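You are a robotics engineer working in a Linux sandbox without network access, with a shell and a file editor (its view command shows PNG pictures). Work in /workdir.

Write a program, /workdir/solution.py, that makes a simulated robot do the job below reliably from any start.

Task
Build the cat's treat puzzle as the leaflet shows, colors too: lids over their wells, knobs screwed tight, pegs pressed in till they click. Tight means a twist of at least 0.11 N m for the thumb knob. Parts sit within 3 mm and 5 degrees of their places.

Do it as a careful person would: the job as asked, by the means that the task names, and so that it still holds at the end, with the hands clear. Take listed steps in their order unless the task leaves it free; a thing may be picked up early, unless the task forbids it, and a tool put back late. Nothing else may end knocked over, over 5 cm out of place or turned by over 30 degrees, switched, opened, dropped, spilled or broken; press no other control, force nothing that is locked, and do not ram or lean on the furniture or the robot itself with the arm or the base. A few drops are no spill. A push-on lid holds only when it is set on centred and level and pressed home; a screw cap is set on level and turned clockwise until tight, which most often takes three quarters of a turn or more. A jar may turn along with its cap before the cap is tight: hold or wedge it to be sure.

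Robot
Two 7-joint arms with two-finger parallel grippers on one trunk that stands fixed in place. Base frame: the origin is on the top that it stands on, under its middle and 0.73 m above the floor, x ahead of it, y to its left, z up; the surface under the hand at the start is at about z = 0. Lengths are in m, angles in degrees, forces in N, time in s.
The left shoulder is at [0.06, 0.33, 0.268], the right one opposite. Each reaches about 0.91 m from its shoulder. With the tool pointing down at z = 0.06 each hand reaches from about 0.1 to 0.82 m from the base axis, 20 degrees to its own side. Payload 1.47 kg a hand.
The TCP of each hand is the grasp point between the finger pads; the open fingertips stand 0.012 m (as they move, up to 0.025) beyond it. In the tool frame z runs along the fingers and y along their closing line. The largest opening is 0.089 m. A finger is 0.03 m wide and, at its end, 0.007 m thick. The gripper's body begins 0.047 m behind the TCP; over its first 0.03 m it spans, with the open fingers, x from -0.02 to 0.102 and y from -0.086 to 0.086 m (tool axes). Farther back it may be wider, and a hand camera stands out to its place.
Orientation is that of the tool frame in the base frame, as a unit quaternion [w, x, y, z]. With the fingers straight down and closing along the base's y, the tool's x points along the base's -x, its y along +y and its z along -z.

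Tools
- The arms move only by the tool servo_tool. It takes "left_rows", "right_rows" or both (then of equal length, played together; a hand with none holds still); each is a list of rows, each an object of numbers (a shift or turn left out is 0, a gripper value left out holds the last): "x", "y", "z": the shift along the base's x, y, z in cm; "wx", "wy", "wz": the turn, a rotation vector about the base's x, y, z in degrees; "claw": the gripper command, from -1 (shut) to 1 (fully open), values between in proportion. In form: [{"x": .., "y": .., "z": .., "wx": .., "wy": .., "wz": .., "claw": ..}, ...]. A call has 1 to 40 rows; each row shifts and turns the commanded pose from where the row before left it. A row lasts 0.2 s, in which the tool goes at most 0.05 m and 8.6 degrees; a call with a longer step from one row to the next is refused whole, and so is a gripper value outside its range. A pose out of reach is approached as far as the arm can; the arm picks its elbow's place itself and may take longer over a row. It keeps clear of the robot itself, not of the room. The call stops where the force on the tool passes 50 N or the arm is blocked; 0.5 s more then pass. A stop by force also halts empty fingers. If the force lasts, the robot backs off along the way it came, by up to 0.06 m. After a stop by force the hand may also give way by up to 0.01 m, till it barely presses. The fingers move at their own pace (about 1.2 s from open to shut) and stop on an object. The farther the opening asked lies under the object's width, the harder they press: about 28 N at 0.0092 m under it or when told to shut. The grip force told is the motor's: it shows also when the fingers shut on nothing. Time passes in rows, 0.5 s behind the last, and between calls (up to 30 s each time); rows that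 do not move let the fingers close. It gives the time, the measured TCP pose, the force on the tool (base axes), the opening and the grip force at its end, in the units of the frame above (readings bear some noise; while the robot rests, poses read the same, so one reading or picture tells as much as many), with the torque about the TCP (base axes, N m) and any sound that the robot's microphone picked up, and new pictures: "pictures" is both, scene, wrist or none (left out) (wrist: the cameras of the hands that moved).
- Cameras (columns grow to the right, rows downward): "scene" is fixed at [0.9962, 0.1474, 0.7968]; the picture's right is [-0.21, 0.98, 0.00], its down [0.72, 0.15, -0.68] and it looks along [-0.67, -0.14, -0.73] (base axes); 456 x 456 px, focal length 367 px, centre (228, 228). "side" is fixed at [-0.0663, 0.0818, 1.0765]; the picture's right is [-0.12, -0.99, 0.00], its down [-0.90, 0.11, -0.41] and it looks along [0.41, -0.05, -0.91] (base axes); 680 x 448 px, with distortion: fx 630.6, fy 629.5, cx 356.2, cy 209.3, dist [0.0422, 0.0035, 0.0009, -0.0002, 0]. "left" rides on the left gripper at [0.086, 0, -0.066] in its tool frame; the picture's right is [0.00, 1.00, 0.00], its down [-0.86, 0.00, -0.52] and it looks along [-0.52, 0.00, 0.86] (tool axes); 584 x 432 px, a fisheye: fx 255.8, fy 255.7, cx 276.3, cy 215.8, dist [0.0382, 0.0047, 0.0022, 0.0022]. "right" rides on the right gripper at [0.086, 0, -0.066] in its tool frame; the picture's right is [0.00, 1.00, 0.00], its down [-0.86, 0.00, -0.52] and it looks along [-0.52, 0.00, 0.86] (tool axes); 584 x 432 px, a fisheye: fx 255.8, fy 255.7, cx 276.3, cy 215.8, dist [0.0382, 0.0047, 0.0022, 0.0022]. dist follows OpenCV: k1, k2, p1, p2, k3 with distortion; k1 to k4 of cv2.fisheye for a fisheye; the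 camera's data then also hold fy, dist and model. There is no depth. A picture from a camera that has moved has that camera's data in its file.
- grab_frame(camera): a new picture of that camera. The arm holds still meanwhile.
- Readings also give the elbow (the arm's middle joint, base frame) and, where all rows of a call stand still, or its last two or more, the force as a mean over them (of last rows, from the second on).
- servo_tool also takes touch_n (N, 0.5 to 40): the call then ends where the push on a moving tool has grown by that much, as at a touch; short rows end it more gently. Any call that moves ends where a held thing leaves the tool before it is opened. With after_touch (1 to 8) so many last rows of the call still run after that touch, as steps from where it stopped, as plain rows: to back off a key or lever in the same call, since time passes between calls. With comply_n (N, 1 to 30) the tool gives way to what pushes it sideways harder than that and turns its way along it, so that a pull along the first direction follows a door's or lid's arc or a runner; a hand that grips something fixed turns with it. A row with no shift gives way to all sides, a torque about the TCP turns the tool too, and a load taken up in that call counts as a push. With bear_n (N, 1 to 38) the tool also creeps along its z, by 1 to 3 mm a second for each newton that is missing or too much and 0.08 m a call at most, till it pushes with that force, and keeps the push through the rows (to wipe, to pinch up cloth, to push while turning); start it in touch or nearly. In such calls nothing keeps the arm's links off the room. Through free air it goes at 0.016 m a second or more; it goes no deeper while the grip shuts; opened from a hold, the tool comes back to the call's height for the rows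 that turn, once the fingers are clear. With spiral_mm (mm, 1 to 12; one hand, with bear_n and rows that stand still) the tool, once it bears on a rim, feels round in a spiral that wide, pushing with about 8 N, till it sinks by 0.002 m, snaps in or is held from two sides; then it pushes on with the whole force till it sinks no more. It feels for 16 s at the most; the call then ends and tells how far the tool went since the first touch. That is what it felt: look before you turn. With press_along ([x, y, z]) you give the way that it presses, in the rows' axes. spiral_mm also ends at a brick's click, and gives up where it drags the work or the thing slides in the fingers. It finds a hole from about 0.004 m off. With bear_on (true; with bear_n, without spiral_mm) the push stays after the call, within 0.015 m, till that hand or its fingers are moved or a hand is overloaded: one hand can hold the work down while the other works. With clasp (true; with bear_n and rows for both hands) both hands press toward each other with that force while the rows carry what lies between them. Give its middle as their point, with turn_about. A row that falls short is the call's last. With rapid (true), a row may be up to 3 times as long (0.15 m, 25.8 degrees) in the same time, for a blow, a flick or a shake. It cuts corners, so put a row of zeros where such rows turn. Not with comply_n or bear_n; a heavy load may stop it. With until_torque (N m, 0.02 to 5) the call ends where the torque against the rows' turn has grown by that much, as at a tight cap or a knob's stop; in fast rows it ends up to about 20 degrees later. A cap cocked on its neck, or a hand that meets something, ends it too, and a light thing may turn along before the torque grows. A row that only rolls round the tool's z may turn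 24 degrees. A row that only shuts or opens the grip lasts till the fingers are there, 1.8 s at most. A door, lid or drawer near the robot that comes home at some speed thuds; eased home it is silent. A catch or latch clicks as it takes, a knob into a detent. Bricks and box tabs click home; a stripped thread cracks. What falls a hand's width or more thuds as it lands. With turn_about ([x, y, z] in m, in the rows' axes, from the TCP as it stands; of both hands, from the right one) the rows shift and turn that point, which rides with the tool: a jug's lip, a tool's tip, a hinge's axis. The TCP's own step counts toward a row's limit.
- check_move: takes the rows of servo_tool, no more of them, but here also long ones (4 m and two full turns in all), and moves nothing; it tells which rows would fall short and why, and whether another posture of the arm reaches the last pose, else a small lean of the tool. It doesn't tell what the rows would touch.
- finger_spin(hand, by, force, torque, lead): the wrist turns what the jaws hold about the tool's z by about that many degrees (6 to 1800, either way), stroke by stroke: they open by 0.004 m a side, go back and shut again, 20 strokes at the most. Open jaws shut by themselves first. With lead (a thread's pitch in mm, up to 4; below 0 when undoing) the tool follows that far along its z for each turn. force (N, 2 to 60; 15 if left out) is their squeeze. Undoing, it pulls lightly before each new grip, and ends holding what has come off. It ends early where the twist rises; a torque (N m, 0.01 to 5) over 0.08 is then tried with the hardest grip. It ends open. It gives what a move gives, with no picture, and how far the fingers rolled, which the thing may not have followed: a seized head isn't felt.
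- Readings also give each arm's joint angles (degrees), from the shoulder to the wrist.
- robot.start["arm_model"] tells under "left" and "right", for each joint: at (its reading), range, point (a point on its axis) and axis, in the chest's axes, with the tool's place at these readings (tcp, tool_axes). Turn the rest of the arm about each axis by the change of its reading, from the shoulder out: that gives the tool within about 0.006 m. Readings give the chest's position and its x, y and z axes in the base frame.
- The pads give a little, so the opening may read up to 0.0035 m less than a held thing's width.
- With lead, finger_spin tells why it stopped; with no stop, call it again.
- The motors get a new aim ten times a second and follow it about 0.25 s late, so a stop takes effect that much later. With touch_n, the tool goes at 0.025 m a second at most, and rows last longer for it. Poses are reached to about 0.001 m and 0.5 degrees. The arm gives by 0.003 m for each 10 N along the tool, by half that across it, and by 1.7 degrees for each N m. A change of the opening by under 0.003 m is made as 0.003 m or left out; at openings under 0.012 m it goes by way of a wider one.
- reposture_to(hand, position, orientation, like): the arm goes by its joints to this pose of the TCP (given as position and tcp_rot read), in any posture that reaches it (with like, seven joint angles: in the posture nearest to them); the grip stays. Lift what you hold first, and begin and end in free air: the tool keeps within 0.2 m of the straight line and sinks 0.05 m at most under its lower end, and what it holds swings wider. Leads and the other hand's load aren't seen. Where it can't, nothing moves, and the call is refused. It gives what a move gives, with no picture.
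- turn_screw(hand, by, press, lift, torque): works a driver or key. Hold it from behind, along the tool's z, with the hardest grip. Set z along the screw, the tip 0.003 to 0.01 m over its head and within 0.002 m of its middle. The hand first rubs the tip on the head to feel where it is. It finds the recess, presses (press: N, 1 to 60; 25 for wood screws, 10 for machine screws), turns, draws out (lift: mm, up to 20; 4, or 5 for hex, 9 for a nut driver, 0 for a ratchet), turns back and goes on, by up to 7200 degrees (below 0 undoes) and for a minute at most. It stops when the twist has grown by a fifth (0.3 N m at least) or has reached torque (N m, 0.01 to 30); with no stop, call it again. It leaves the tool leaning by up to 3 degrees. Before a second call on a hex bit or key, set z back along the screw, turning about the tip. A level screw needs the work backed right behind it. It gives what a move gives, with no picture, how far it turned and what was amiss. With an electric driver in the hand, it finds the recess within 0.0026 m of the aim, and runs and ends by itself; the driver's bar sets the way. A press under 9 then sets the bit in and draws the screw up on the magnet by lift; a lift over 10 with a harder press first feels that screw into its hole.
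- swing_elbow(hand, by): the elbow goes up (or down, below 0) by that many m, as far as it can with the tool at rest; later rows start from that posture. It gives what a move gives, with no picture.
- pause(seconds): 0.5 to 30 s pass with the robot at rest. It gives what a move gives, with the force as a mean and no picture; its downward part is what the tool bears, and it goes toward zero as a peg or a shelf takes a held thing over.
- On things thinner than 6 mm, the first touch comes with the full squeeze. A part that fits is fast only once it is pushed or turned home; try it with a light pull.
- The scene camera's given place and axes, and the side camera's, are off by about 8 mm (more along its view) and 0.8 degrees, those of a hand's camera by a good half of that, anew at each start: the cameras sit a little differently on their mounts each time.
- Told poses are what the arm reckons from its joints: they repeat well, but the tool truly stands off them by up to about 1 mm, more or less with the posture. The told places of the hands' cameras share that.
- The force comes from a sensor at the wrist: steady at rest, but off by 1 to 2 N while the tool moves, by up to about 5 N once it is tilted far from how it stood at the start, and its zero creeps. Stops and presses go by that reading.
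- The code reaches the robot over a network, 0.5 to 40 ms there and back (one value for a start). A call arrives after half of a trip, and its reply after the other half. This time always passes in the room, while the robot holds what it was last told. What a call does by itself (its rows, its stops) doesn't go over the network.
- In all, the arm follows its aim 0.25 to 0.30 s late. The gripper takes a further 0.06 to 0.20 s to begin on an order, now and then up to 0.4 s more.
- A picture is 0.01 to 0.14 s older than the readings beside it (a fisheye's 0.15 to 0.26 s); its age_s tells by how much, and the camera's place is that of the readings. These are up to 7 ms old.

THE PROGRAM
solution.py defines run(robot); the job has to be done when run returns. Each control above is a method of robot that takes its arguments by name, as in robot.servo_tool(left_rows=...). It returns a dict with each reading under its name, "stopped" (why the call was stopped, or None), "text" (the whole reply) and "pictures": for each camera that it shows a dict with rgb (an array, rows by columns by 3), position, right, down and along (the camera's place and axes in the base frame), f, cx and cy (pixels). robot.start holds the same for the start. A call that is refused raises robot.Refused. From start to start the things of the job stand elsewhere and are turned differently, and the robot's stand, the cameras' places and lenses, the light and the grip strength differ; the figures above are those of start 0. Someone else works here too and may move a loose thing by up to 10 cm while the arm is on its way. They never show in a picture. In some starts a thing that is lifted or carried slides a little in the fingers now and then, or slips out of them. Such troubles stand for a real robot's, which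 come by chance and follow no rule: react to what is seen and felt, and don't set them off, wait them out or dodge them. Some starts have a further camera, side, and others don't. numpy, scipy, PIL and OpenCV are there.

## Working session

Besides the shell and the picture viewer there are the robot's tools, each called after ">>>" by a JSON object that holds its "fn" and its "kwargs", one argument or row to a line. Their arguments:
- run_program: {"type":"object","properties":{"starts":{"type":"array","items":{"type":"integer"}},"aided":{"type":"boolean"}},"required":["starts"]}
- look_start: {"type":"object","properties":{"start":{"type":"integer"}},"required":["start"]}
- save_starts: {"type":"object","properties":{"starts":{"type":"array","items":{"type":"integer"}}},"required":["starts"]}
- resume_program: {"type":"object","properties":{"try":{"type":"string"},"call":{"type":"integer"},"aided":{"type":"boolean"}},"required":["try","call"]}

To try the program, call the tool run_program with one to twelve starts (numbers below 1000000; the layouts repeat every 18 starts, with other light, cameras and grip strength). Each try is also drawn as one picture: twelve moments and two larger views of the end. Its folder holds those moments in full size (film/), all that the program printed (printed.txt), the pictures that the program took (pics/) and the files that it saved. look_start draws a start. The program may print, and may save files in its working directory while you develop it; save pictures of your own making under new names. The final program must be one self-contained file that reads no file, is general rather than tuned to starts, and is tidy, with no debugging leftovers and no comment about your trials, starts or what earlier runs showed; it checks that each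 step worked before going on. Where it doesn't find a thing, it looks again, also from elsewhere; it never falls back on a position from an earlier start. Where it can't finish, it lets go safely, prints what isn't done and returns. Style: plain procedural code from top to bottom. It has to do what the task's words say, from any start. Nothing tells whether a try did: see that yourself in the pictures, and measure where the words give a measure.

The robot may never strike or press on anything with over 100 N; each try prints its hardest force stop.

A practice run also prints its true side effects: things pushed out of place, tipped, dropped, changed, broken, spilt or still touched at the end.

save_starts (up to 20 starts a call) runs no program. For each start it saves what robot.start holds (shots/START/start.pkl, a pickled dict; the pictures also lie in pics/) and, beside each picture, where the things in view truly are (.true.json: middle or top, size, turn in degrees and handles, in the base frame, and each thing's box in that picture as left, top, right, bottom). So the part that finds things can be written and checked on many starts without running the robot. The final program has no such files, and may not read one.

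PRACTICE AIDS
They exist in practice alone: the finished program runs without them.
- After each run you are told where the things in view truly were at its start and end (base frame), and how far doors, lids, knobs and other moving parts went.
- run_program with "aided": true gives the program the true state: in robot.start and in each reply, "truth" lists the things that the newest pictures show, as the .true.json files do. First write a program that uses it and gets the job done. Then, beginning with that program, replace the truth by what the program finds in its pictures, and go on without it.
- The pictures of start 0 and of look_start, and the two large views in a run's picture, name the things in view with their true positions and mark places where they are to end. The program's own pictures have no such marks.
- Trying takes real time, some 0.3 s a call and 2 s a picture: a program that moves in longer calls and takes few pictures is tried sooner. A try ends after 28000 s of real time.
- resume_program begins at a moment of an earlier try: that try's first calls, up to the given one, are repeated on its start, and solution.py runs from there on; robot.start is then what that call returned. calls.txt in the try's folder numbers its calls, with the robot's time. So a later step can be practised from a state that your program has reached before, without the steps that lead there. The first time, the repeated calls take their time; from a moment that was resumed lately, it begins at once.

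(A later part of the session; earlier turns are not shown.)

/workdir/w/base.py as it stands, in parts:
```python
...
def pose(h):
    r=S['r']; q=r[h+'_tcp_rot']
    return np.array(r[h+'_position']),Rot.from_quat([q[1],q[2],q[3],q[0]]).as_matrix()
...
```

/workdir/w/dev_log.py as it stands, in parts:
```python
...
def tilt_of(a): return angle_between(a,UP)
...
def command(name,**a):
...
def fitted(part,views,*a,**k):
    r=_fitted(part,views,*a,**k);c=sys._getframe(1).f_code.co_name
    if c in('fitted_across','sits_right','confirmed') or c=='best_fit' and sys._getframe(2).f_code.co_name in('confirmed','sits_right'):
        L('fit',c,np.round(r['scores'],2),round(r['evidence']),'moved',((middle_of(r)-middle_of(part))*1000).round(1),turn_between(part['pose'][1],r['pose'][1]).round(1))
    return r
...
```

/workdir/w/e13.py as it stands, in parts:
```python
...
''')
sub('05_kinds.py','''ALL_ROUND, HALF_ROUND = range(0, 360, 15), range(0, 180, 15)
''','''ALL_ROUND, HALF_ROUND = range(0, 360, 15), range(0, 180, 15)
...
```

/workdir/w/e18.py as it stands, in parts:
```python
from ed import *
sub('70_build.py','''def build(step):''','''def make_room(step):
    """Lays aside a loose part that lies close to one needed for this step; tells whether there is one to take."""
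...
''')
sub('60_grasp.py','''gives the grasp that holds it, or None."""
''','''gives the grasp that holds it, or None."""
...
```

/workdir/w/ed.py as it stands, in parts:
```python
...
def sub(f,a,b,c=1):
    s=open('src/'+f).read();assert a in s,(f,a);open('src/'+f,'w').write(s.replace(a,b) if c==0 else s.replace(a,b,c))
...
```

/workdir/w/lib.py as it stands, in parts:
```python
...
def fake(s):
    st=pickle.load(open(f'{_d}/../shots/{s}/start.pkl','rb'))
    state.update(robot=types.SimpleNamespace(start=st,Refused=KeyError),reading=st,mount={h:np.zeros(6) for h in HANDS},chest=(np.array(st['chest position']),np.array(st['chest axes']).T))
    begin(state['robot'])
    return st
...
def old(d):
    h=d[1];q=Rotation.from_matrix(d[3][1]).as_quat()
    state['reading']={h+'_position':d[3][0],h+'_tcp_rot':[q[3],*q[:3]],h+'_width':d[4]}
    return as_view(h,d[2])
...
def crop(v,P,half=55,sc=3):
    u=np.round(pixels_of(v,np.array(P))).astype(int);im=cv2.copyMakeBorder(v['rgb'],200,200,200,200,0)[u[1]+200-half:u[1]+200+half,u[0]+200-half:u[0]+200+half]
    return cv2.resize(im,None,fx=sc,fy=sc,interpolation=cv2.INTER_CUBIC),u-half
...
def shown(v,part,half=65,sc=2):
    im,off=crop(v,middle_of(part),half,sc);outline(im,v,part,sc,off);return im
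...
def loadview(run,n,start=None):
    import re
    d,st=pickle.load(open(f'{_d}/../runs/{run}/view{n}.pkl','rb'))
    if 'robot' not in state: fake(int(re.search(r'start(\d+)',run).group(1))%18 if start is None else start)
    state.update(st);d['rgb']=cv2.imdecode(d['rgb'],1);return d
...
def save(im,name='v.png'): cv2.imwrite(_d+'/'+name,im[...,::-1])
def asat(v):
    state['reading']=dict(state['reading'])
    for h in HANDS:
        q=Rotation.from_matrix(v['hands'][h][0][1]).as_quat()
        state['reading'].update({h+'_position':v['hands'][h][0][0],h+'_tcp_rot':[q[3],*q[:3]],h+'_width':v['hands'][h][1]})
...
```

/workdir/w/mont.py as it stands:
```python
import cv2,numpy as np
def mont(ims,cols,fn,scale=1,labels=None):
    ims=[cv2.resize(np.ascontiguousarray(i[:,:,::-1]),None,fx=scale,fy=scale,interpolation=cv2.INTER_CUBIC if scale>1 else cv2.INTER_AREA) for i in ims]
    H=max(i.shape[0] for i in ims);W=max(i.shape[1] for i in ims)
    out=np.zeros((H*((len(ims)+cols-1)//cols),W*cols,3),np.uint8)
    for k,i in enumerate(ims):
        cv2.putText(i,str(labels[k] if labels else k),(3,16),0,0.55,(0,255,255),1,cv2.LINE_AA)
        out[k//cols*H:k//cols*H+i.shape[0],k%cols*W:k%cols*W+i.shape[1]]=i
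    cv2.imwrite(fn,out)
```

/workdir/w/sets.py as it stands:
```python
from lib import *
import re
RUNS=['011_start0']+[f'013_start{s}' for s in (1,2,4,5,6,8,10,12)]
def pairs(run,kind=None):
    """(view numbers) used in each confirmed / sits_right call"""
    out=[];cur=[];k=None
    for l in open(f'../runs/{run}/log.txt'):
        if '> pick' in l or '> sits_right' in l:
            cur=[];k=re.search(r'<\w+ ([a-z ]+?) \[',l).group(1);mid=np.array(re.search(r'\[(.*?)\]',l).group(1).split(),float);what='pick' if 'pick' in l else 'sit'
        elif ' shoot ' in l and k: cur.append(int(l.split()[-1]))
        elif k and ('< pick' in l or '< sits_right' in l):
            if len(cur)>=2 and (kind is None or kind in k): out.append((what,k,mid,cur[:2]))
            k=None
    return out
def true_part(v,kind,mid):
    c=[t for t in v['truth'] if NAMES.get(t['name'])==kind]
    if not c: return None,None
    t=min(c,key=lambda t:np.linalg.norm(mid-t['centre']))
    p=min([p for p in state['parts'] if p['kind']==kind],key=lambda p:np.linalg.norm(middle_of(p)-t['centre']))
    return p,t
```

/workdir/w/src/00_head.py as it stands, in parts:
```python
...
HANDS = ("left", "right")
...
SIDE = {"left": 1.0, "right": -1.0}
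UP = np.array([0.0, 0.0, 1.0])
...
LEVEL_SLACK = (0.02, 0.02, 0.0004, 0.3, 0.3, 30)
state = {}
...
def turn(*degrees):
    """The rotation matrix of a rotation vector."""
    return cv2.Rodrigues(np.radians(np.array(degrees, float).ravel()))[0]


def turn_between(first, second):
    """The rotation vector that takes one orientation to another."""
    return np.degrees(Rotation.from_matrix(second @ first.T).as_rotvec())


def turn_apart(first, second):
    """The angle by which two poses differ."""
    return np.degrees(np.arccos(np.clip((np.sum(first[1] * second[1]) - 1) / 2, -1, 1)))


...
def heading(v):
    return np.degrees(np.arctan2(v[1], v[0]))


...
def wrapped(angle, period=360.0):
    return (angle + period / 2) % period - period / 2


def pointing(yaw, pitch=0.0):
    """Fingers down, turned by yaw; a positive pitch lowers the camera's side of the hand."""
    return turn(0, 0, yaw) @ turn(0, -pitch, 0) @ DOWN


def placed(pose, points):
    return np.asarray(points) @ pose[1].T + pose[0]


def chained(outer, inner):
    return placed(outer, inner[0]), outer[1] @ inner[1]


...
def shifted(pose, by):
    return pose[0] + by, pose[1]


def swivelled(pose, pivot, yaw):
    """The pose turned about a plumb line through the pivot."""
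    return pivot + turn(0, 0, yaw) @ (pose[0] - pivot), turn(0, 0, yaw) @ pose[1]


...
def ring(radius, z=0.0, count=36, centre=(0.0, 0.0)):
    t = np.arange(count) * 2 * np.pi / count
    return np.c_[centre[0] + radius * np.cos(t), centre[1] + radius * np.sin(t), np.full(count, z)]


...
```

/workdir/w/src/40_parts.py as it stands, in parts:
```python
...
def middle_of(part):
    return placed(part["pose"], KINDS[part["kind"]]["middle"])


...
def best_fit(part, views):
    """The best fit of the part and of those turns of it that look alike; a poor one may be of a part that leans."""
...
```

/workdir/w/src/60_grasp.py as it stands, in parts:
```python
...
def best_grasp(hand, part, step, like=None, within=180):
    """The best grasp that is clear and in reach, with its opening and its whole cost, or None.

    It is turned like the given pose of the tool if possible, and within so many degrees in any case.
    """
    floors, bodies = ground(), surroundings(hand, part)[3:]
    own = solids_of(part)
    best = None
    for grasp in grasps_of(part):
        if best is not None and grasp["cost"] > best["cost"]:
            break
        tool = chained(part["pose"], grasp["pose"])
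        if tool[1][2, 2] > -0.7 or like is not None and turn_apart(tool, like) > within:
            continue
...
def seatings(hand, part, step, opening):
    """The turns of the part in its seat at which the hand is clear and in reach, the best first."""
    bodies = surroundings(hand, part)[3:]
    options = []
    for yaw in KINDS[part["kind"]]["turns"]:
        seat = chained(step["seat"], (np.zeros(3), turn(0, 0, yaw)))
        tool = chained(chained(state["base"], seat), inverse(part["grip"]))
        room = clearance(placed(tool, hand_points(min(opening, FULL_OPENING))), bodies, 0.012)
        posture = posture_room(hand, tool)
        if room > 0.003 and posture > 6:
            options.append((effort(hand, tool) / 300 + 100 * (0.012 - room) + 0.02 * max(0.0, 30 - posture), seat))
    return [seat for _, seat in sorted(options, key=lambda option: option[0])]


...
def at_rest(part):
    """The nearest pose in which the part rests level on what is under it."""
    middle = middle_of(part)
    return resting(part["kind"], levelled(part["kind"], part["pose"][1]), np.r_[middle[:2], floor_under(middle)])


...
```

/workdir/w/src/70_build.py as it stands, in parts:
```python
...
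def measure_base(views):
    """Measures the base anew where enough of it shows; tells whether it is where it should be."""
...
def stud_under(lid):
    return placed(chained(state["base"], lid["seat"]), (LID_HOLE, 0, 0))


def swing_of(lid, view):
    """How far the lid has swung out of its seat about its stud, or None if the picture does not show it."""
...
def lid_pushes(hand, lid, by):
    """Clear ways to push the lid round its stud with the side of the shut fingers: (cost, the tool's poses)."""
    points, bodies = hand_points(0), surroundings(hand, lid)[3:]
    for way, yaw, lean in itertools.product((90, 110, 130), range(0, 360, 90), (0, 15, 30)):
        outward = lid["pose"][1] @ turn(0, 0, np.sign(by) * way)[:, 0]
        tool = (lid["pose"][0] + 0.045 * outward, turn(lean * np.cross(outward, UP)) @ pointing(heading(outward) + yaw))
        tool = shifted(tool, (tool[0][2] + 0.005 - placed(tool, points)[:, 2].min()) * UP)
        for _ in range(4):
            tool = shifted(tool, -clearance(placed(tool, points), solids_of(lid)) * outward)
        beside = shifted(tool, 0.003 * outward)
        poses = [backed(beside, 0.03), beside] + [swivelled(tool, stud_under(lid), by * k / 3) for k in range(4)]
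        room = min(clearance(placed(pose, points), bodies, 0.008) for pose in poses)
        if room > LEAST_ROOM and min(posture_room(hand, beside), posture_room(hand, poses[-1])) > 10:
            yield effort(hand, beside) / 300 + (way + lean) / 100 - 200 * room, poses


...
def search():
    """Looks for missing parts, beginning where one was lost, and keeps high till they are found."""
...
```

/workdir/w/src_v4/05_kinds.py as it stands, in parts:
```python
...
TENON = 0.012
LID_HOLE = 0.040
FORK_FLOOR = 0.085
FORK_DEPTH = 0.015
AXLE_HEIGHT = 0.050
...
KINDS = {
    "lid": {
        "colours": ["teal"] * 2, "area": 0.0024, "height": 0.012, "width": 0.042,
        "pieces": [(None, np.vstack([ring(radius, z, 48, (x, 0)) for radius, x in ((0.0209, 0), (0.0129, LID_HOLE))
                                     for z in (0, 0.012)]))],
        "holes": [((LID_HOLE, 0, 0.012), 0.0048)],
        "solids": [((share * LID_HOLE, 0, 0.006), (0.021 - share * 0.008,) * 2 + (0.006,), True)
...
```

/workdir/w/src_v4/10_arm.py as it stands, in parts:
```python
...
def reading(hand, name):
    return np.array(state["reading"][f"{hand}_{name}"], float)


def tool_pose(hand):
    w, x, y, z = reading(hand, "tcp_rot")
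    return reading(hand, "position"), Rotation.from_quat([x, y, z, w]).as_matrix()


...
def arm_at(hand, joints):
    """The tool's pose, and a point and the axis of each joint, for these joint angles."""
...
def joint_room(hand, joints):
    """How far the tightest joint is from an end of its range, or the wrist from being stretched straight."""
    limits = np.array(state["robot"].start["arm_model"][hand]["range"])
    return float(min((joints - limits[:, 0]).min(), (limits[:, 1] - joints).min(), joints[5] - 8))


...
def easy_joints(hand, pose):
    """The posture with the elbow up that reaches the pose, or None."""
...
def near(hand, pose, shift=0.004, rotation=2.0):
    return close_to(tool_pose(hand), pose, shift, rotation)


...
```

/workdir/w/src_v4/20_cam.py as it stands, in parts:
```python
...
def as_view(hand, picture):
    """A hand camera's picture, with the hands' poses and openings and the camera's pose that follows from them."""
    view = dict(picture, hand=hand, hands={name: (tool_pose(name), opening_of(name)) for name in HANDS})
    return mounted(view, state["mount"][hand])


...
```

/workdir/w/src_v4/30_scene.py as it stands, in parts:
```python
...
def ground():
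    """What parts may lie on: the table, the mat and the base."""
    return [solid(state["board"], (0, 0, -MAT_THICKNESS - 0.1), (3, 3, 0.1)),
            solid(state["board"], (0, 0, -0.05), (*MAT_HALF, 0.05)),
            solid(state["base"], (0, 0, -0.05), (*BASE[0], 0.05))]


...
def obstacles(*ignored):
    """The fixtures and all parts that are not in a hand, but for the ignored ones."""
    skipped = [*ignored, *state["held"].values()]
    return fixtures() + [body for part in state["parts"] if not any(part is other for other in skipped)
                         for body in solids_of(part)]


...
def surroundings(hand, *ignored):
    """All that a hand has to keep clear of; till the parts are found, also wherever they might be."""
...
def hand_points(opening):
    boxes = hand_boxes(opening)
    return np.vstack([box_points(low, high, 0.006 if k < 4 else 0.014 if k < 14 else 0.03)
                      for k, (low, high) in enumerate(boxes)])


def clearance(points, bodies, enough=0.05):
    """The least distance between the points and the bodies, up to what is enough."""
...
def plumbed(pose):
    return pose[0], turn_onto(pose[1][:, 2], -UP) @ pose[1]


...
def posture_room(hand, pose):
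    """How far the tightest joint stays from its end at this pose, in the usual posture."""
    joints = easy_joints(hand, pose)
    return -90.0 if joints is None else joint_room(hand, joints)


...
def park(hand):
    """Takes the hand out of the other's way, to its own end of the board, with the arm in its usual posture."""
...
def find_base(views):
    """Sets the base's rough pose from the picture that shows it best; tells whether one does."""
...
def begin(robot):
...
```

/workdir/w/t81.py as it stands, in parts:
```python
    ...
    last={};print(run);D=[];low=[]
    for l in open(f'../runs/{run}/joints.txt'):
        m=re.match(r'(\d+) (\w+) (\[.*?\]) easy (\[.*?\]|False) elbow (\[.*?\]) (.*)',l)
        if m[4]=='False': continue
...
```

```bash
cd /workdir/w; grep -E "^ *(369|379|389|419|67[0-9]|66[0-9]) .*shoot" ../runs/021_start15/log.txt; python3 - <<'E'
from lib import *
import re
ims=[]
for n in (70,71,75):
    v=loadview('021_start15',n);asat(v)
    lid=[p for p in state['parts'] if p['kind']=='lid' and middle_of(p)[1]<0.1][0]
    home,stud=chained(state['base'],lid['seat']),stud_under(lid)
    for yaw in (0,-10,-20):
        lid['pose']=swivelled(home,stud,yaw);f=fitted(lid,[v],slack=(0.004,0.004,0.0001,0.3,0.3,6))
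        print(n,yaw,round(f['score'],2),round(f['evidence'],1),round(wrapped(heading(f['pose'][0]-stud)-heading(home[0]-stud)),1),(placed(f['pose'],(LID_HOLE,0,0))-stud).round(4))
        if yaw>-20: ims.append(shown(v,f,50,4))
    ims.append(crop(v,middle_of(lid),50,4)[0])
save(np.vstack([np.hstack(ims[k:k+3]) for k in (0,3,6)]))
E
```

```text
 369  887.7     shoot left 71
 379  904.5     shoot left 72
 389  921.6     shoot left 73
 419  971.5     shoot left 76
 664 1334.2       shoot left 110
 667 1338.2       shoot left 111
 670 1342.0   shoot left 112
 673 1345.8   shoot left 113
70 0 0.4 10.6 -0.9 [-0.0013  0.0004  0.    ]
70 -10 0.36 7.5 -1.3 [0.0036 0.0003 0.    ]
70 -20 0.13 -8.8 -8.0 [0.0059 0.0005 0.    ]
71 0 0.32 4.7 1.3 [ 0.0013  0.0011 -0.    ]
71 -10 0.36 7.9 -13.8 [-0.0057  0.004   0.    ]
71 -20 0.27 0.5 -14.4 [0.0018 0.0026 0.    ]
75 0 0.35 7.5 1.9 [ 0.0007  0.0003 -0.    ]
75 -10 0.36 7.6 -11.9 [-0.006   0.0033  0.    ]
75 -20 0.27 0.2 -12.7 [0.0026 0.0018 0.    ]
```

View /workdir/w/v.png

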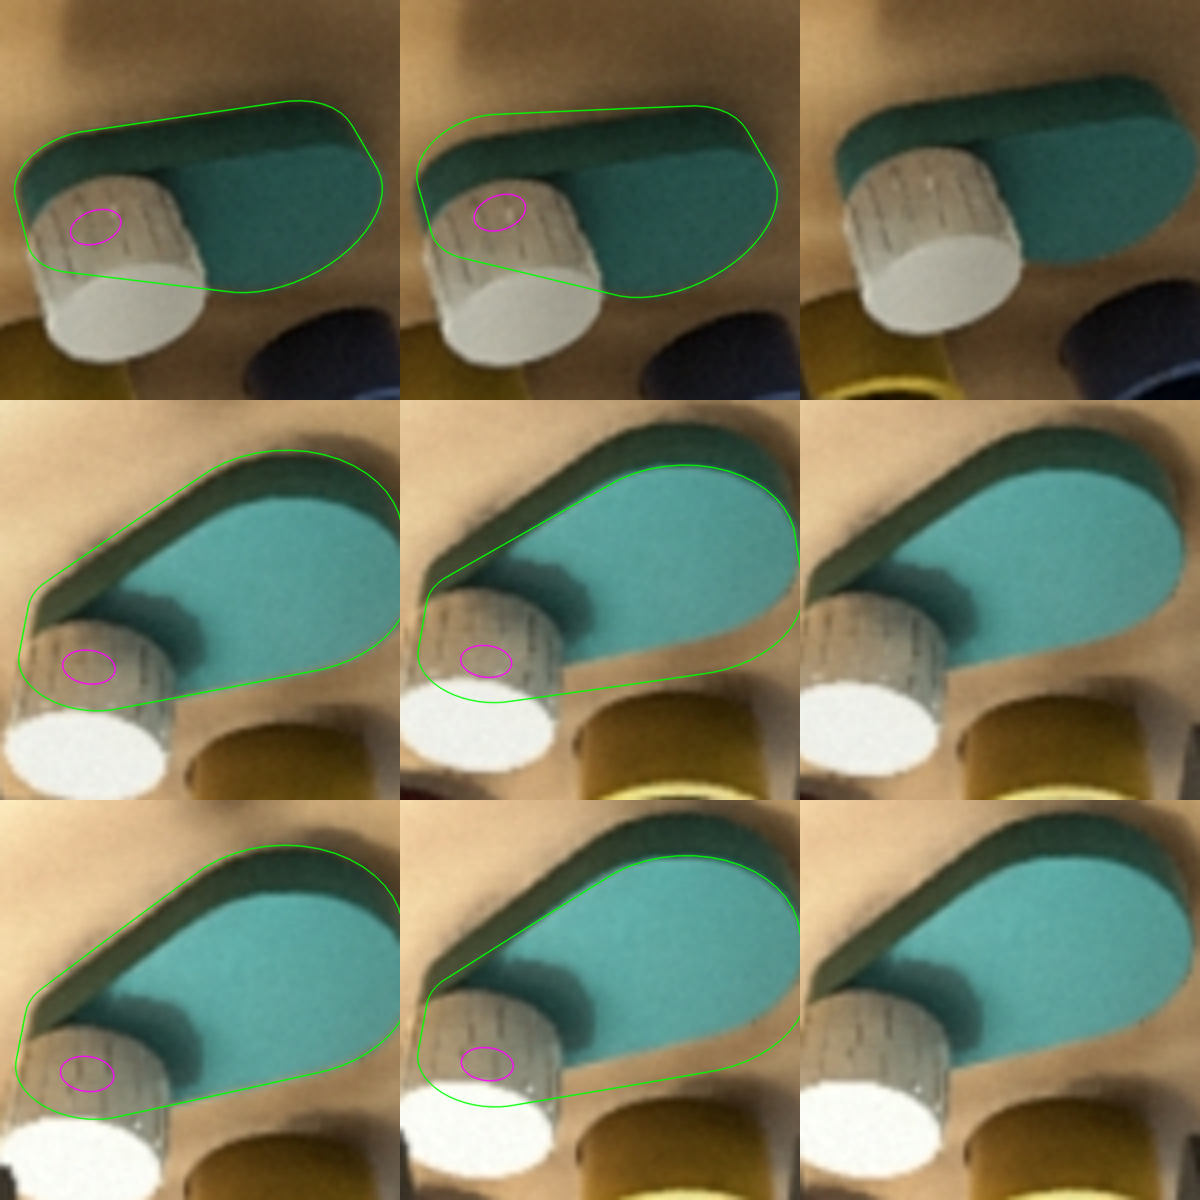

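```bash
cd /workdir/w; cp -r src src_v5; grep -E "^(34[4-9]|35[01]) " ../runs/021_start15/joints.txt | cut -c1-20,110-200; sed -n '344,351p' ../runs/021_start15/calls.txt | cut -c1-200; cat > t83.py <<'E'
from sets import *
import sys,os,copy
runs=sorted(r for r in os.listdir('../runs') if r[:3] in('020','021','017') and os.path.exists(f'../runs/{r}/log.txt'))
K=KINDS['lid'];old=list(K['pieces']);top=old[0][1][old[0][1][:,2]>0.01]
R={0:[],1:[]}
for run in runs:
  for what,k,mid,ns in pairs(run,'lid'):
    V=[loadview(run,n) for n in ns];asat(V[-1])
    if not V[-1].get('truth'): continue
    p,t=true_part(V[-1],'lid',mid)
    if p is None or np.linalg.norm(middle_of(p)-t['centre'])>0.01: continue
    for m in (0,1):
        K['pieces']=old[:1]+[(None,top)]*m
        f=best_fit(p,V);l=fitted(dict(p,pose=at_rest(f)),V,slack=LEVEL_SLACK)
        e=lambda f:np.r_[(middle_of(f)-t['centre'])*1000,wrapped(heading(f['pose'][1][:,0])-t['yaw']-180),tilt_of(f['pose'][1][:,2])-t['tilt'],f['score']]
        R[m].append(np.r_[e(f),e(l),t['tilt'],what=='sit'])
for m in (0,1):
    A=np.array(R[m]);A=A[A[:,12]<3]
    for s in (0,1):
        B=A[A[:,13]==s];print(m,'sit' if s else 'pick',len(B),'\n mean',B[:,:12].mean(0).round(2),'\n sd  ',B[:,:12].std(0).round(2),'\n min ',B[:,:12].min(0).round(2),'\n max ',B[:,:12].max(0).round(2),'\n gap',np.sort(B[:,5]-B[:,11])[-5:].round(2))
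E
time python3 t83.py
```

```text
345 right [33.0, 31. [0.23, -0.25, 0.49] [[ 0.5713 -0.2527  0.0931] tilt13.3 yaw-173.7]
346 right [33.0, 31. [0.23, -0.25, 0.49] [[ 0.5713 -0.2527  0.0931] tilt13.4 yaw-174.1]
347 right [33.0, 31. [0.23, -0.25, 0.5] [[ 0.5713 -0.2527  0.0928] tilt13.1 yaw-173.9]
348 right [32.0, 34.ow [0.24, -0.24, 0.48] [[ 0.5563 -0.2546  0.0339] tilt13.1 yaw-173.9]
349 right [32.0, 34.ow [0.24, -0.24, 0.48] [[ 0.5563 -0.2545  0.0339] tilt13.1 yaw-173.9]
350 right [32.0, 34.ow [0.24, -0.24, 0.48] [[ 0.5563 -0.2545  0.0338] tilt13.1 yaw-173.9]
351 right [32.0, 30. [0.23, -0.25, 0.5] [[ 0.57   -0.253   0.0929] tilt13.1 yaw-173.9]
344 843.4 s grab_frame
345 844.3 s servo_tool
346 845.0 s servo_tool
347 845.9 s servo_tool
348 849.0 s servo_tool
349 850.3 s servo_tool
350 851.6 s servo_tool
351 853.2 s servo_tool
0 pick 25 
 mean [-0.11  0.04 -0.1  -0.06  1.55  0.72 -0.1  -0.02 -0.22 -0.11  0.07  0.7 ] 
 sd   [0.65 0.54 0.4  0.57 0.54 0.07 0.63 0.54 0.4  0.42 0.03 0.07] 
 min  [-1.72 -0.9  -1.2  -1.1   0.69  0.54 -1.74 -0.98 -1.37 -1.06  0.01  0.48] 
 max  [1.14 1.04 0.45 0.83 2.64 0.82 1.01 1.03 0.43 0.58 0.13 0.8 ] 
 gap [0.03 0.03 0.06 0.07 0.11]
0 sit 27 
 mean [-0.38 -0.01 -0.47 -0.17  0.77  0.64 -0.38  0.01 -0.31 -0.17  0.04  0.61] 
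 sd   [0.55 0.45 0.47 0.36 0.48 0.06 0.52 0.45 0.45 0.38 0.02 0.06] 
 min  [-1.64 -0.92 -1.22 -0.91  0.14  0.51 -1.63 -0.94 -1.2  -0.91  0.    0.49] 
 max  [0.65 0.76 0.38 0.54 2.17 0.74 0.41 0.72 0.65 0.49 0.09 0.72] 
 gap [0.05 0.05 0.06 0.07 0.21]
1 pick 25 
 mean [-0.12  0.05 -0.23 -0.11  0.79  0.69 -0.1   0.04 -0.27 -0.09  0.09  0.69] 
 sd   [0.63 0.52 0.42 0.45 0.42 0.05 0.63 0.53 0.38 0.4  0.05 0.05] 
 min  [-1.86 -0.81 -1.14 -1.1   0.27  0.57 -1.82 -0.85 -1.03 -1.05  0.03  0.57] 
 max  [0.83 1.08 0.23 0.66 1.99 0.78 0.93 1.13 0.33 0.55 0.2  0.78] 
 gap [0.01 0.02 0.02 0.03 0.05]
1 sit 27 
 mean [-0.37  0.02 -0.41 -0.06  0.93  0.71 -0.42  0.04 -0.36 -0.14  0.09  0.7 ] 
 sd   [0.54 0.46 0.5  0.32 0.78 0.04 0.52 0.46 0.46 0.36 0.06 0.04] 
 min  [-1.63 -0.86 -1.22 -0.66  0.1   0.62 -1.63 -0.9  -1.17 -0.86  0.02  0.58] 
 max  [0.7  0.79 0.49 0.65 2.88 0.81 0.42 0.85 0.46 0.42 0.25 0.78] 
 gap [0.03 0.03 0.04 0.05 0.07]
real	0m10.782s
user	0m10.648s
sys	0m0.208s
```

```bash
cd /workdir/w; cat ed.py; cat > e19.py <<'E'
from ed import *
sub('05_kinds.py','''        "pieces": [(None, np.vstack([ring(radius, z, 48, (x, 0)) for radius, x in ((0.0209, 0), (0.0129, LID_HOLE))
                                     for z in (0, 0.012)]))],
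''','''        "pieces": [(None, np.vstack([LID_FACE, LID_FACE * [1, 1, 0]])), (None, LID_FACE)],
''')
sub('05_kinds.py','''LID_HOLE = 0.040
''','''LID_HOLE = 0.040
LID_FACE = np.vstack([ring(0.0209, 0.012, 48), ring(0.0129, 0.012, 48, (LID_HOLE, 0))])
''')
E
python3 e19.py; cat > t84.py <<'E'
from lib import *
import re,os
runs=sorted(r for r in os.listdir('../runs') if r[:3] in('018','019','020','021') and os.path.exists(f'../runs/{r}/log.txt'))
E=[]
for run in runs:
    on=False;out=[]
    for l in open(f'../runs/{run}/log.txt'):
        if '> close_lid ' in l: y=float(re.search(r'\[(.*?)\]',l)[1].split()[1])
        if ' shoot ' in l: n=int(l.split()[-1])
        if ' swing_of ' in l:
            v=loadview(run,n);asat(v)
            if not v['truth']: continue
            measure_base([v])
            lid=min([p for p in state['parts'] if p['kind']=='lid'],key=lambda p:abs(middle_of(p)[1]-y))
            T=[t for t in v['truth'] if t['name']=='swivel lid']
            t=min(T,key=lambda t:np.linalg.norm(middle_of(lid)-t['centre']))
            s=swing_of(lid,v);true=wrapped(t['yaw']+90-heading(state['base'][1][:,0]))
            out.append((n,round(true),None if s is None else round(s-true,1)))
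    print(run,[(a,b,None if c is None else float(c)) for a,b,c in out])
E
time python3 t84.py
```

```text
import re
def sub(f,a,b,c=1):
    s=open('src/'+f).read();assert a in s,(f,a);open('src/'+f,'w').write(s.replace(a,b) if c==0 else s.replace(a,b,c))
def redef(f,name,new):
    s=open('src/'+f).read();m=re.search(r'^def '+name+r'\(.*?\n(?=\n\n|\Z)',s,re.S|re.M);assert m,(f,name)
    s=s[:m.start()]+(new.strip('\n')+'\n'+s[m.end():] if new else s[m.end()+2:])
    open('src/'+f,'w').write(s)
018_start1205 []
018_start1403 [(57, 0, 0.8), (58, 0, 0.5), (68, 0, 1.1), (69, 0, 0.7), (98, 0, -0.5), (99, 0, -0.3)]
018_start1405 [(57, 0, -0.1), (58, 0, -0.3), (84, 1, -0.5), (85, 0, -0.3)]
018_start1410 [(61, 1, -0.1), (62, 2, -0.7), (88, 1, 0.3), (89, 2, -0.9)]
018_start1501 [(93, -1, None), (94, -1, -1.4), (95, -3, -1.4), (96, -2, 0.4), (97, 0, -0.5), (98, 0, -1.8), (128, -2, 1.0), (129, -2, -0.7), (130, -2, 0.7), (131, -2, 0.9)]
018_start1502 [(42, -20, -0.6), (43, -17, 0.0), (44, -13, 0.3), (45, -10, -0.1), (46, -10, 0.4), (47, -10, 0.3), (48, 10, 0.1), (49, 9, -2.0), (50, 9, -1.2), (51, 10, -1.6), (52, 9, -0.5), (53, 9, -1.4)]
018_start1504 [(44, 13, 0.5), (45, 9, -0.5), (46, 9, 0.1), (47, 9, 0.4), (48, 10, -0.4), (49, 10, 0.2), (50, 13, 1.1), (51, 10, -0.0), (52, 9, -1.3), (53, 9, -2.2), (54, 9, -1.5), (55, 9, -2.0)]
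019_start1205 []
019_start1208 []
019_start1212 []
019_start1502 [(42, -12, -0.8), (43, -10, 1.4), (44, -10, 1.5), (45, -10, 1.8), (46, -10, 1.7), (47, -10, 2.2), (48, 16, 0.8), (49, 14, None), (50, 14, 0.1), (51, 13, -0.8), (52, 11, -0.6), (53, 9, 0.1)]
019_start1504 [(44, 12, 1.4), (45, 10, 0.3), (46, 10, 0.6), (47, 9, -0.2), (48, 10, 0.3), (49, 10, 0.7), (50, 10, 1.3), (51, 9, 0.7), (52, 9, -0.0), (53, 9, 0.4), (54, 9, -0.5), (55, 9, -0.9)]
019_start1506 [(47, -31, -0.2), (48, -28, 1.0), (49, -26, 0.0), (50, -20, 1.8), (51, -15, 1.7), (52, -10, 1.2), (53, -12, -0.6), (54, -10, 0.8), (55, -10, 0.5), (56, -10, 0.8), (57, -10, 1.0), (58, -10, 1.3)]
020_start1212 []
020_start1502 [(42, -23, -1.1), (43, -22, -0.1), (44, -13, 0.6), (45, 0, 1.8), (46, 34, 0.8), (47, 34, 0.5), (48, 2, -0.9)]
020_start1504 [(44, 23, 0.9), (45, 0, -1.4), (46, 21, -0.6), (47, 0, -0.1)]
020_start1509 [(103, 0, 0.3), (104, -15, 0.9), (105, -2, 0.8)]
020_start1511 [(98, 0, 0.2), (99, 0, -1.3)]
021_start15 [(70, 0, 0.9), (71, 1, -0.3), (72, 1, -0.5), (73, 1, 0.1), (74, 1, -0.1), (75, 2, 0.2), (76, 2, 1.1), (112, 0, -0.5), (113, 0, -0.4)]
021_start1501 [(94, 0, 0.9), (95, 0, 0.8), (125, 19, 0.3), (126, 19, 1.0), (127, 19, 0.1), (128, 19, 0.9), (129, 19, -0.3), (130, 19, 0.9), (131, -10, 0.2), (132, -1, 0.5)]
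021_start1511 [(98, -2, 0.6), (99, -15, -1.1), (100, -15, 0.4), (101, -1, 0.6)]
021_start16 [(55, 0, 1.5), (56, -1, 0.7), (109, 0, 1.0), (110, -2, 1.7)]
021_start17 [(57, 0, 0.5), (58, -1, 0.8), (107, 0, -1.1), (108, -1, 0.6)]
021_start8 [(66, -1, 0.6), (67, 1, -0.5), (101, -1, 0.3), (102, 1, -0.3)]
real	0m27.972s
user	0m27.735s
sys	0m0.104s
```

```bash
cd /workdir/w; cat > e20.py <<'E'
from ed import *
sub('60_grasp.py','floors, bodies = ground(), surroundings(hand, part)[3:]','floors, bodies = ground(), obstacles(part)')
sub('60_grasp.py','''    bodies = surroundings(hand, part)[3:]
    options = []''','''    bodies = obstacles(part)
    options = []''')
sub('70_build.py','hand_points(0), surroundings(hand, lid)[3:]','hand_points(0), obstacles(lid)')
E
python3 e20.py
python3 - <<'E'
from lib import *
import re
fake(0)
G={h:[] for h in HANDS}
for run in ('021_start1501','021_start17','021_start16','021_start1511'):
    last={}
    for l in open(f'../runs/{run}/joints.txt'):
        m=re.match(r'(\d+) (\w+) (\[.*?\])',l);h=m[2];n=int(m[1])
        if n<62 or run.endswith('1501') and 528<n<553: continue
        p=arm_at(h,np.array(eval(m[3])))[0]
        if h not in last or np.linalg.norm(p[0]-last[h][0])>0.12 or turn_apart(p,last[h])>50:
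            G[h].append(np.r_[p[0],turn_between(np.eye(3),p[1])].round(3).tolist())
        last[h]=p
print({h:len(G[h]) for h in HANDS})
open('dev_goals.py','w').write('GOALS='+repr(G)+'\n')
E
cat > dev_post.py <<'E'
import os,re
START=int((re.findall(r'start(\d+)',os.getcwd()) or [0])[-1]);V=START%10
np.set_printoptions(precision=3,suppress=True,linewidth=200)
def yaw_of(pose): return heading(-plumbed(pose)[1][:, 0])
def winding2(hand, start, end, joints):
    goal = easy_joints(hand, end)
    if goal is None:
        return [end]
    yaws = np.unwrap([yaw_of(arm_at(hand, between)[0]) for between in np.linspace(joints, goal, 9)], period=360)
    leans = [turn_between(plumbed(pose)[1], pose[1]) for pose in (start, end)]
    blend = np.linspace(np.r_[start[0], leans[0], yaws[0]], np.r_[end[0], leans[1], yaws[-1]], 2 + int(abs(yaws[-1] - yaws[0]) / 60))
    return [(row[:3], turn(row[3:6]) @ pointing(row[6])) for row in blend[1:-1]] + [end]
if V>=1: winding=winding2
def sunk(hand):
    usual = easy_joints(hand, tool_pose(hand))
    return 0 if usual is None else arm_at(hand, usual)[1][3][2] - reading(hand, "elbow")[2]
def raise_elbow(hand):
    s=sunk(hand)
    if s>0.015:
        t=state['reading']['time'];p=tool_pose(hand);J=reading(hand,'joint angles')
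        r=command("swing_elbow", hand=hand, by=float(s))
        OUT.write(f"  swing {s:.3f} left {sunk(hand):.3f} t {state['reading']['time']-t:.1f} moved {np.linalg.norm(tool_pose(hand)[0]-p[0])*1000:.1f} {turn_apart(p,tool_pose(hand)):.1f} {J.round()} {reading(hand,'joint angles').round()} {r['stopped']}\n")
_go=go
def go(hand,goal,opening=None):
    if V>=2: raise_elbow(hand)
    return _go(hand,goal,opening)
OUT=open('post.txt','w')
def run(robot):
    begin(robot)
    find_base([as_view(hand, robot.start["pictures"][hand]) for hand in HANDS])
    for hand in HANDS: park(hand)
    for hand in HANDS:
        for k,g in enumerate(GOALS[hand]):
            goal=(np.array(g[:3]),turn(g[3:]))
            goal=shifted(goal,UP*max(0,0.135-placed(goal,hand_points(0.08))[:,2].min()))
            if posture_room(hand,goal)<8 or clearance(placed(goal,hand_points(0.08)),surroundings(hand))<0.015: continue
            t=state['reading']['time']
            if np.linalg.norm(goal[0]-[0.4,0.43*SIDE[hand],0.3])<0.02: r=park(hand);what='park'
            else: r=go(hand,goal);what='go'
            J=reading(hand,'joint angles');E=easy_joints(hand,goal)
            OUT.write(f"{k} {hand} {what} {near(hand,goal,0.02,5)} {state['reading']['time']-t:.1f} {sunk(hand):.3f} {joint_room(hand,J):.0f} {np.abs(J-E)[:6].max():.0f} | {J.round()} {E.round()} {goal[0]} {r}\n");OUT.flush()
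            if not near(hand,goal,0.02,5): park(hand)
        park(hand)
E
./mk.sh dev_goals.py dev_post.py
```

```text
{'left': 185, 'right': 153}
```

>>> {"fn": "run_program", "kwargs": {
  "starts": [900,901,902],
  "aided": true
}}

```text
start 900: the program ran to its end; ended at 1166 s after 343 calls; force stops 0; side effects: none; picture: runs/022_start900/film.png
truly, at the start (base frame, m): treat cup middle [0.206, 0.254, 0.028], turned 70.0 degrees; treat cup middle [0.206, 0.095, 0.028], turned -101.0 degrees; treat cup middle [0.253, 0.356, 0.028], turned 134.0 degrees; swivel lid middle [0.554, -0.324, 0.013], turned 61.0 degrees; swivel lid middle [0.361, -0.35, 0.015], turned 167.0 degrees; forked post middle [0.475, 0.35, 0.059], turned -90.0 degrees; forked post middle [0.475, 0.28, 0.059], turned -90.0 degrees; tipping drum middle [0.326, 0.447, 0.045], turned -176.0 degrees; tall peg middle [0.491, -0.097, 0.018], turned 125.0 degrees; short peg middle [0.339, -0.218, 0.018], turned 51.0 degrees; short peg middle [0.429, -0.347, 0.018], turned -114.0 degrees; tall peg middle [0.377, -0.247, 0.018], turned 86.0 degrees; thumb knob middle [0.22, -0.133, 0.019], turned 33.0 degrees; thumb knob middle [0.213, -0.246, 0.019], turned 65.0 degrees; puzzle base middle [0.365, 0.05, 0.033], turned -90.0 degrees; blue project board middle [0.36, 0.05, 0.013], turned -90.0 degrees
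truly, at the end (base frame, m): treat cup middle [0.206, 0.254, 0.028], turned 70.0 degrees; treat cup middle [0.206, 0.095, 0.028], turned -101.0 degrees; treat cup middle [0.253, 0.356, 0.028], turned 134.0 degrees; swivel lid middle [0.554, -0.324, 0.013], turned 61.0 degrees; swivel lid middle [0.361, -0.35, 0.015], turned 167.0 degrees; forked post middle [0.475, 0.35, 0.059], turned -90.0 degrees; forked post middle [0.475, 0.28, 0.059], turned -90.0 degrees; tipping drum middle [0.326, 0.447, 0.045], turned -176.0 degrees; tall peg middle [0.491, -0.097, 0.018], turned 125.0 degrees; short peg middle [0.339, -0.218, 0.018], turned 51.0 degrees; short peg middle [0.429, -0.347, 0.018], turned -114.0 degrees; tall peg middle [0.377, -0.247, 0.018], turned 86.0 degrees; thumb knob middle [0.22, -0.133, 0.019], turned 33.0 degrees; thumb knob middle [0.213, -0.246, 0.019], turned 65.0 degrees; red shorts middle [0.303, -0.529, 0.034], its own corners (two of the hem, then the upper outer ends) [[0.258, -0.519, 0.001], [0.267, -0.648, 0.001], [0.371, -0.648, 0.005], [0.397, -0.499, 0.002]], the middle of its top edge [0.324, -0.605, 0.001], 18% lying open; address label middle [0.24, 0.56, 0.077], turned -90.0 degrees

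start 901: the program ran to its end; ended at 1194 s after 339 calls; force stops 0; side effects: none; picture: runs/022_start901/film.png
truly, at the start (base frame, m): treat cup middle [0.142, 0.159, 0.028], turned 174.0 degrees; treat cup middle [0.198, 0.327, 0.028], turned 10.0 degrees; treat cup middle [0.171, 0.082, 0.028], turned -59.0 degrees; swivel lid middle [0.325, -0.229, 0.015], turned -90.0 degrees; swivel lid middle [0.366, -0.413, 0.013], turned -96.0 degrees; forked post middle [0.425, 0.3, 0.059], turned -90.0 degrees; forked post middle [0.425, 0.23, 0.059], turned -90.0 degrees; tipping drum middle [0.346, 0.368, 0.045], turned -21.0 degrees; tall peg middle [0.405, -0.177, 0.018], turned 117.0 degrees; short peg middle [0.55, -0.325, 0.009], turned -155.0 degrees; short peg middle [0.283, -0.304, 0.018], turned 155.0 degrees; tall peg middle [0.371, -0.33, 0.018], turned 124.0 degrees; thumb knob middle [0.263, -0.24, 0.019], turned -49.0 degrees; thumb knob middle [0.22, -0.394, 0.019], turned 23.0 degrees; puzzle base middle [0.315, 0.0, 0.033], turned -90.0 degrees; blue project board middle [0.31, 0.0, 0.013], turned -90.0 degrees
truly, at the end (base frame, m): treat cup middle [0.142, 0.159, 0.028], turned 174.0 degrees; treat cup middle [0.198, 0.327, 0.028], turned 10.0 degrees; treat cup middle [0.171, 0.082, 0.028], turned -59.0 degrees; swivel lid middle [0.325, -0.229, 0.015], turned -90.0 degrees; swivel lid middle [0.366, -0.413, 0.013], turned -96.0 degrees; forked post middle [0.425, 0.3, 0.059], turned -90.0 degrees; forked post middle [0.425, 0.23, 0.059], turned -90.0 degrees; tipping drum middle [0.346, 0.368, 0.045], turned -21.0 degrees; tall peg middle [0.405, -0.177, 0.018], turned 117.0 degrees; short peg middle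 [0.55, -0.325, 0.009], turned -155.0 degrees; short peg middle [0.283, -0.304, 0.018], turned 155.0 degrees; tall peg middle [0.371, -0.33, 0.018], turned 124.0 degrees; thumb knob middle [0.263, -0.24, 0.019], turned -49.0 degrees; thumb knob middle [0.22, -0.394, 0.019], turned 23.0 degrees; address label middle [0.19, 0.51, 0.077], turned -90.0 degrees; label feeder middle [0.216, 0.51, 0.04], turned -90.0 degrees

start 902: the program ran to its end; ended at 1218 s after 358 calls; force stops 0; side effects: none; picture: runs/022_start902/film.png
truly, at the start (base frame, m): treat cup middle [0.227, 0.038, 0.028], turned 95.0 degrees; treat cup middle [0.29, 0.334, 0.028], turned -114.0 degrees; treat cup middle [0.218, 0.162, 0.028], turned -143.0 degrees; swivel lid middle [0.5, -0.358, 0.012], turned 172.0 degrees; swivel lid middle [0.374, -0.351, 0.015], turned 136.0 degrees; forked post middle [0.475, 0.35, 0.059], turned -90.0 degrees; forked post middle [0.475, 0.28, 0.059], turned -90.0 degrees; tipping drum middle [0.439, 0.426, 0.045], turned 179.0 degrees; tall peg middle [0.495, -0.003, 0.018], turned 155.0 degrees; short peg middle [0.517, -0.221, 0.018], turned 133.0 degrees; short peg middle [0.36, -0.278, 0.018], turned 142.0 degrees; tall peg middle [0.526, -0.283, 0.018], turned -178.0 degrees; thumb knob middle [0.195, -0.035, 0.019], turned 93.0 degrees; thumb knob middle [0.237, -0.294, 0.019], turned -18.0 degrees; puzzle base middle [0.365, 0.05, 0.033], turned -90.0 degrees; blue project board middle [0.36, 0.05, 0.013], turned -90.0 degrees
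truly, at the end (base frame, m): treat cup middle [0.227, 0.038, 0.028], turned 95.0 degrees; treat cup middle [0.29, 0.334, 0.028], turned -114.0 degrees; treat cup middle [0.218, 0.162, 0.028], turned -143.0 degrees; swivel lid middle [0.5, -0.358, 0.012], turned 172.0 degrees; swivel lid middle [0.374, -0.351, 0.015], turned 136.0 degrees; forked post middle [0.475, 0.35, 0.059], turned -90.0 degrees; forked post middle [0.475, 0.28, 0.059], turned -90.0 degrees; tipping drum middle [0.439, 0.426, 0.045], turned 179.0 degrees; tall peg middle [0.495, -0.003, 0.018], turned 155.0 degrees; short peg middle [0.517, -0.221, 0.018], turned 133.0 degrees; short peg middle [0.36, -0.278, 0.018], turned 142.0 degrees; tall peg middle [0.526, -0.283, 0.018], turned -178.0 degrees; thumb knob middle [0.195, -0.035, 0.019], turned 93.0 degrees; thumb knob middle [0.237, -0.294, 0.019], turned -18.0 degrees; red shorts middle [0.303, -0.529, 0.034], its own corners (two of the hem, then the upper outer ends) [[0.258, -0.519, 0.001], [0.267, -0.648, 0.001], [0.371, -0.648, 0.005], [0.397, -0.499, 0.002]], the middle of its top edge [0.324, -0.605, 0.001], 18% lying open; address label middle [0.24, 0.56, 0.077], turned -90.0 degrees
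```

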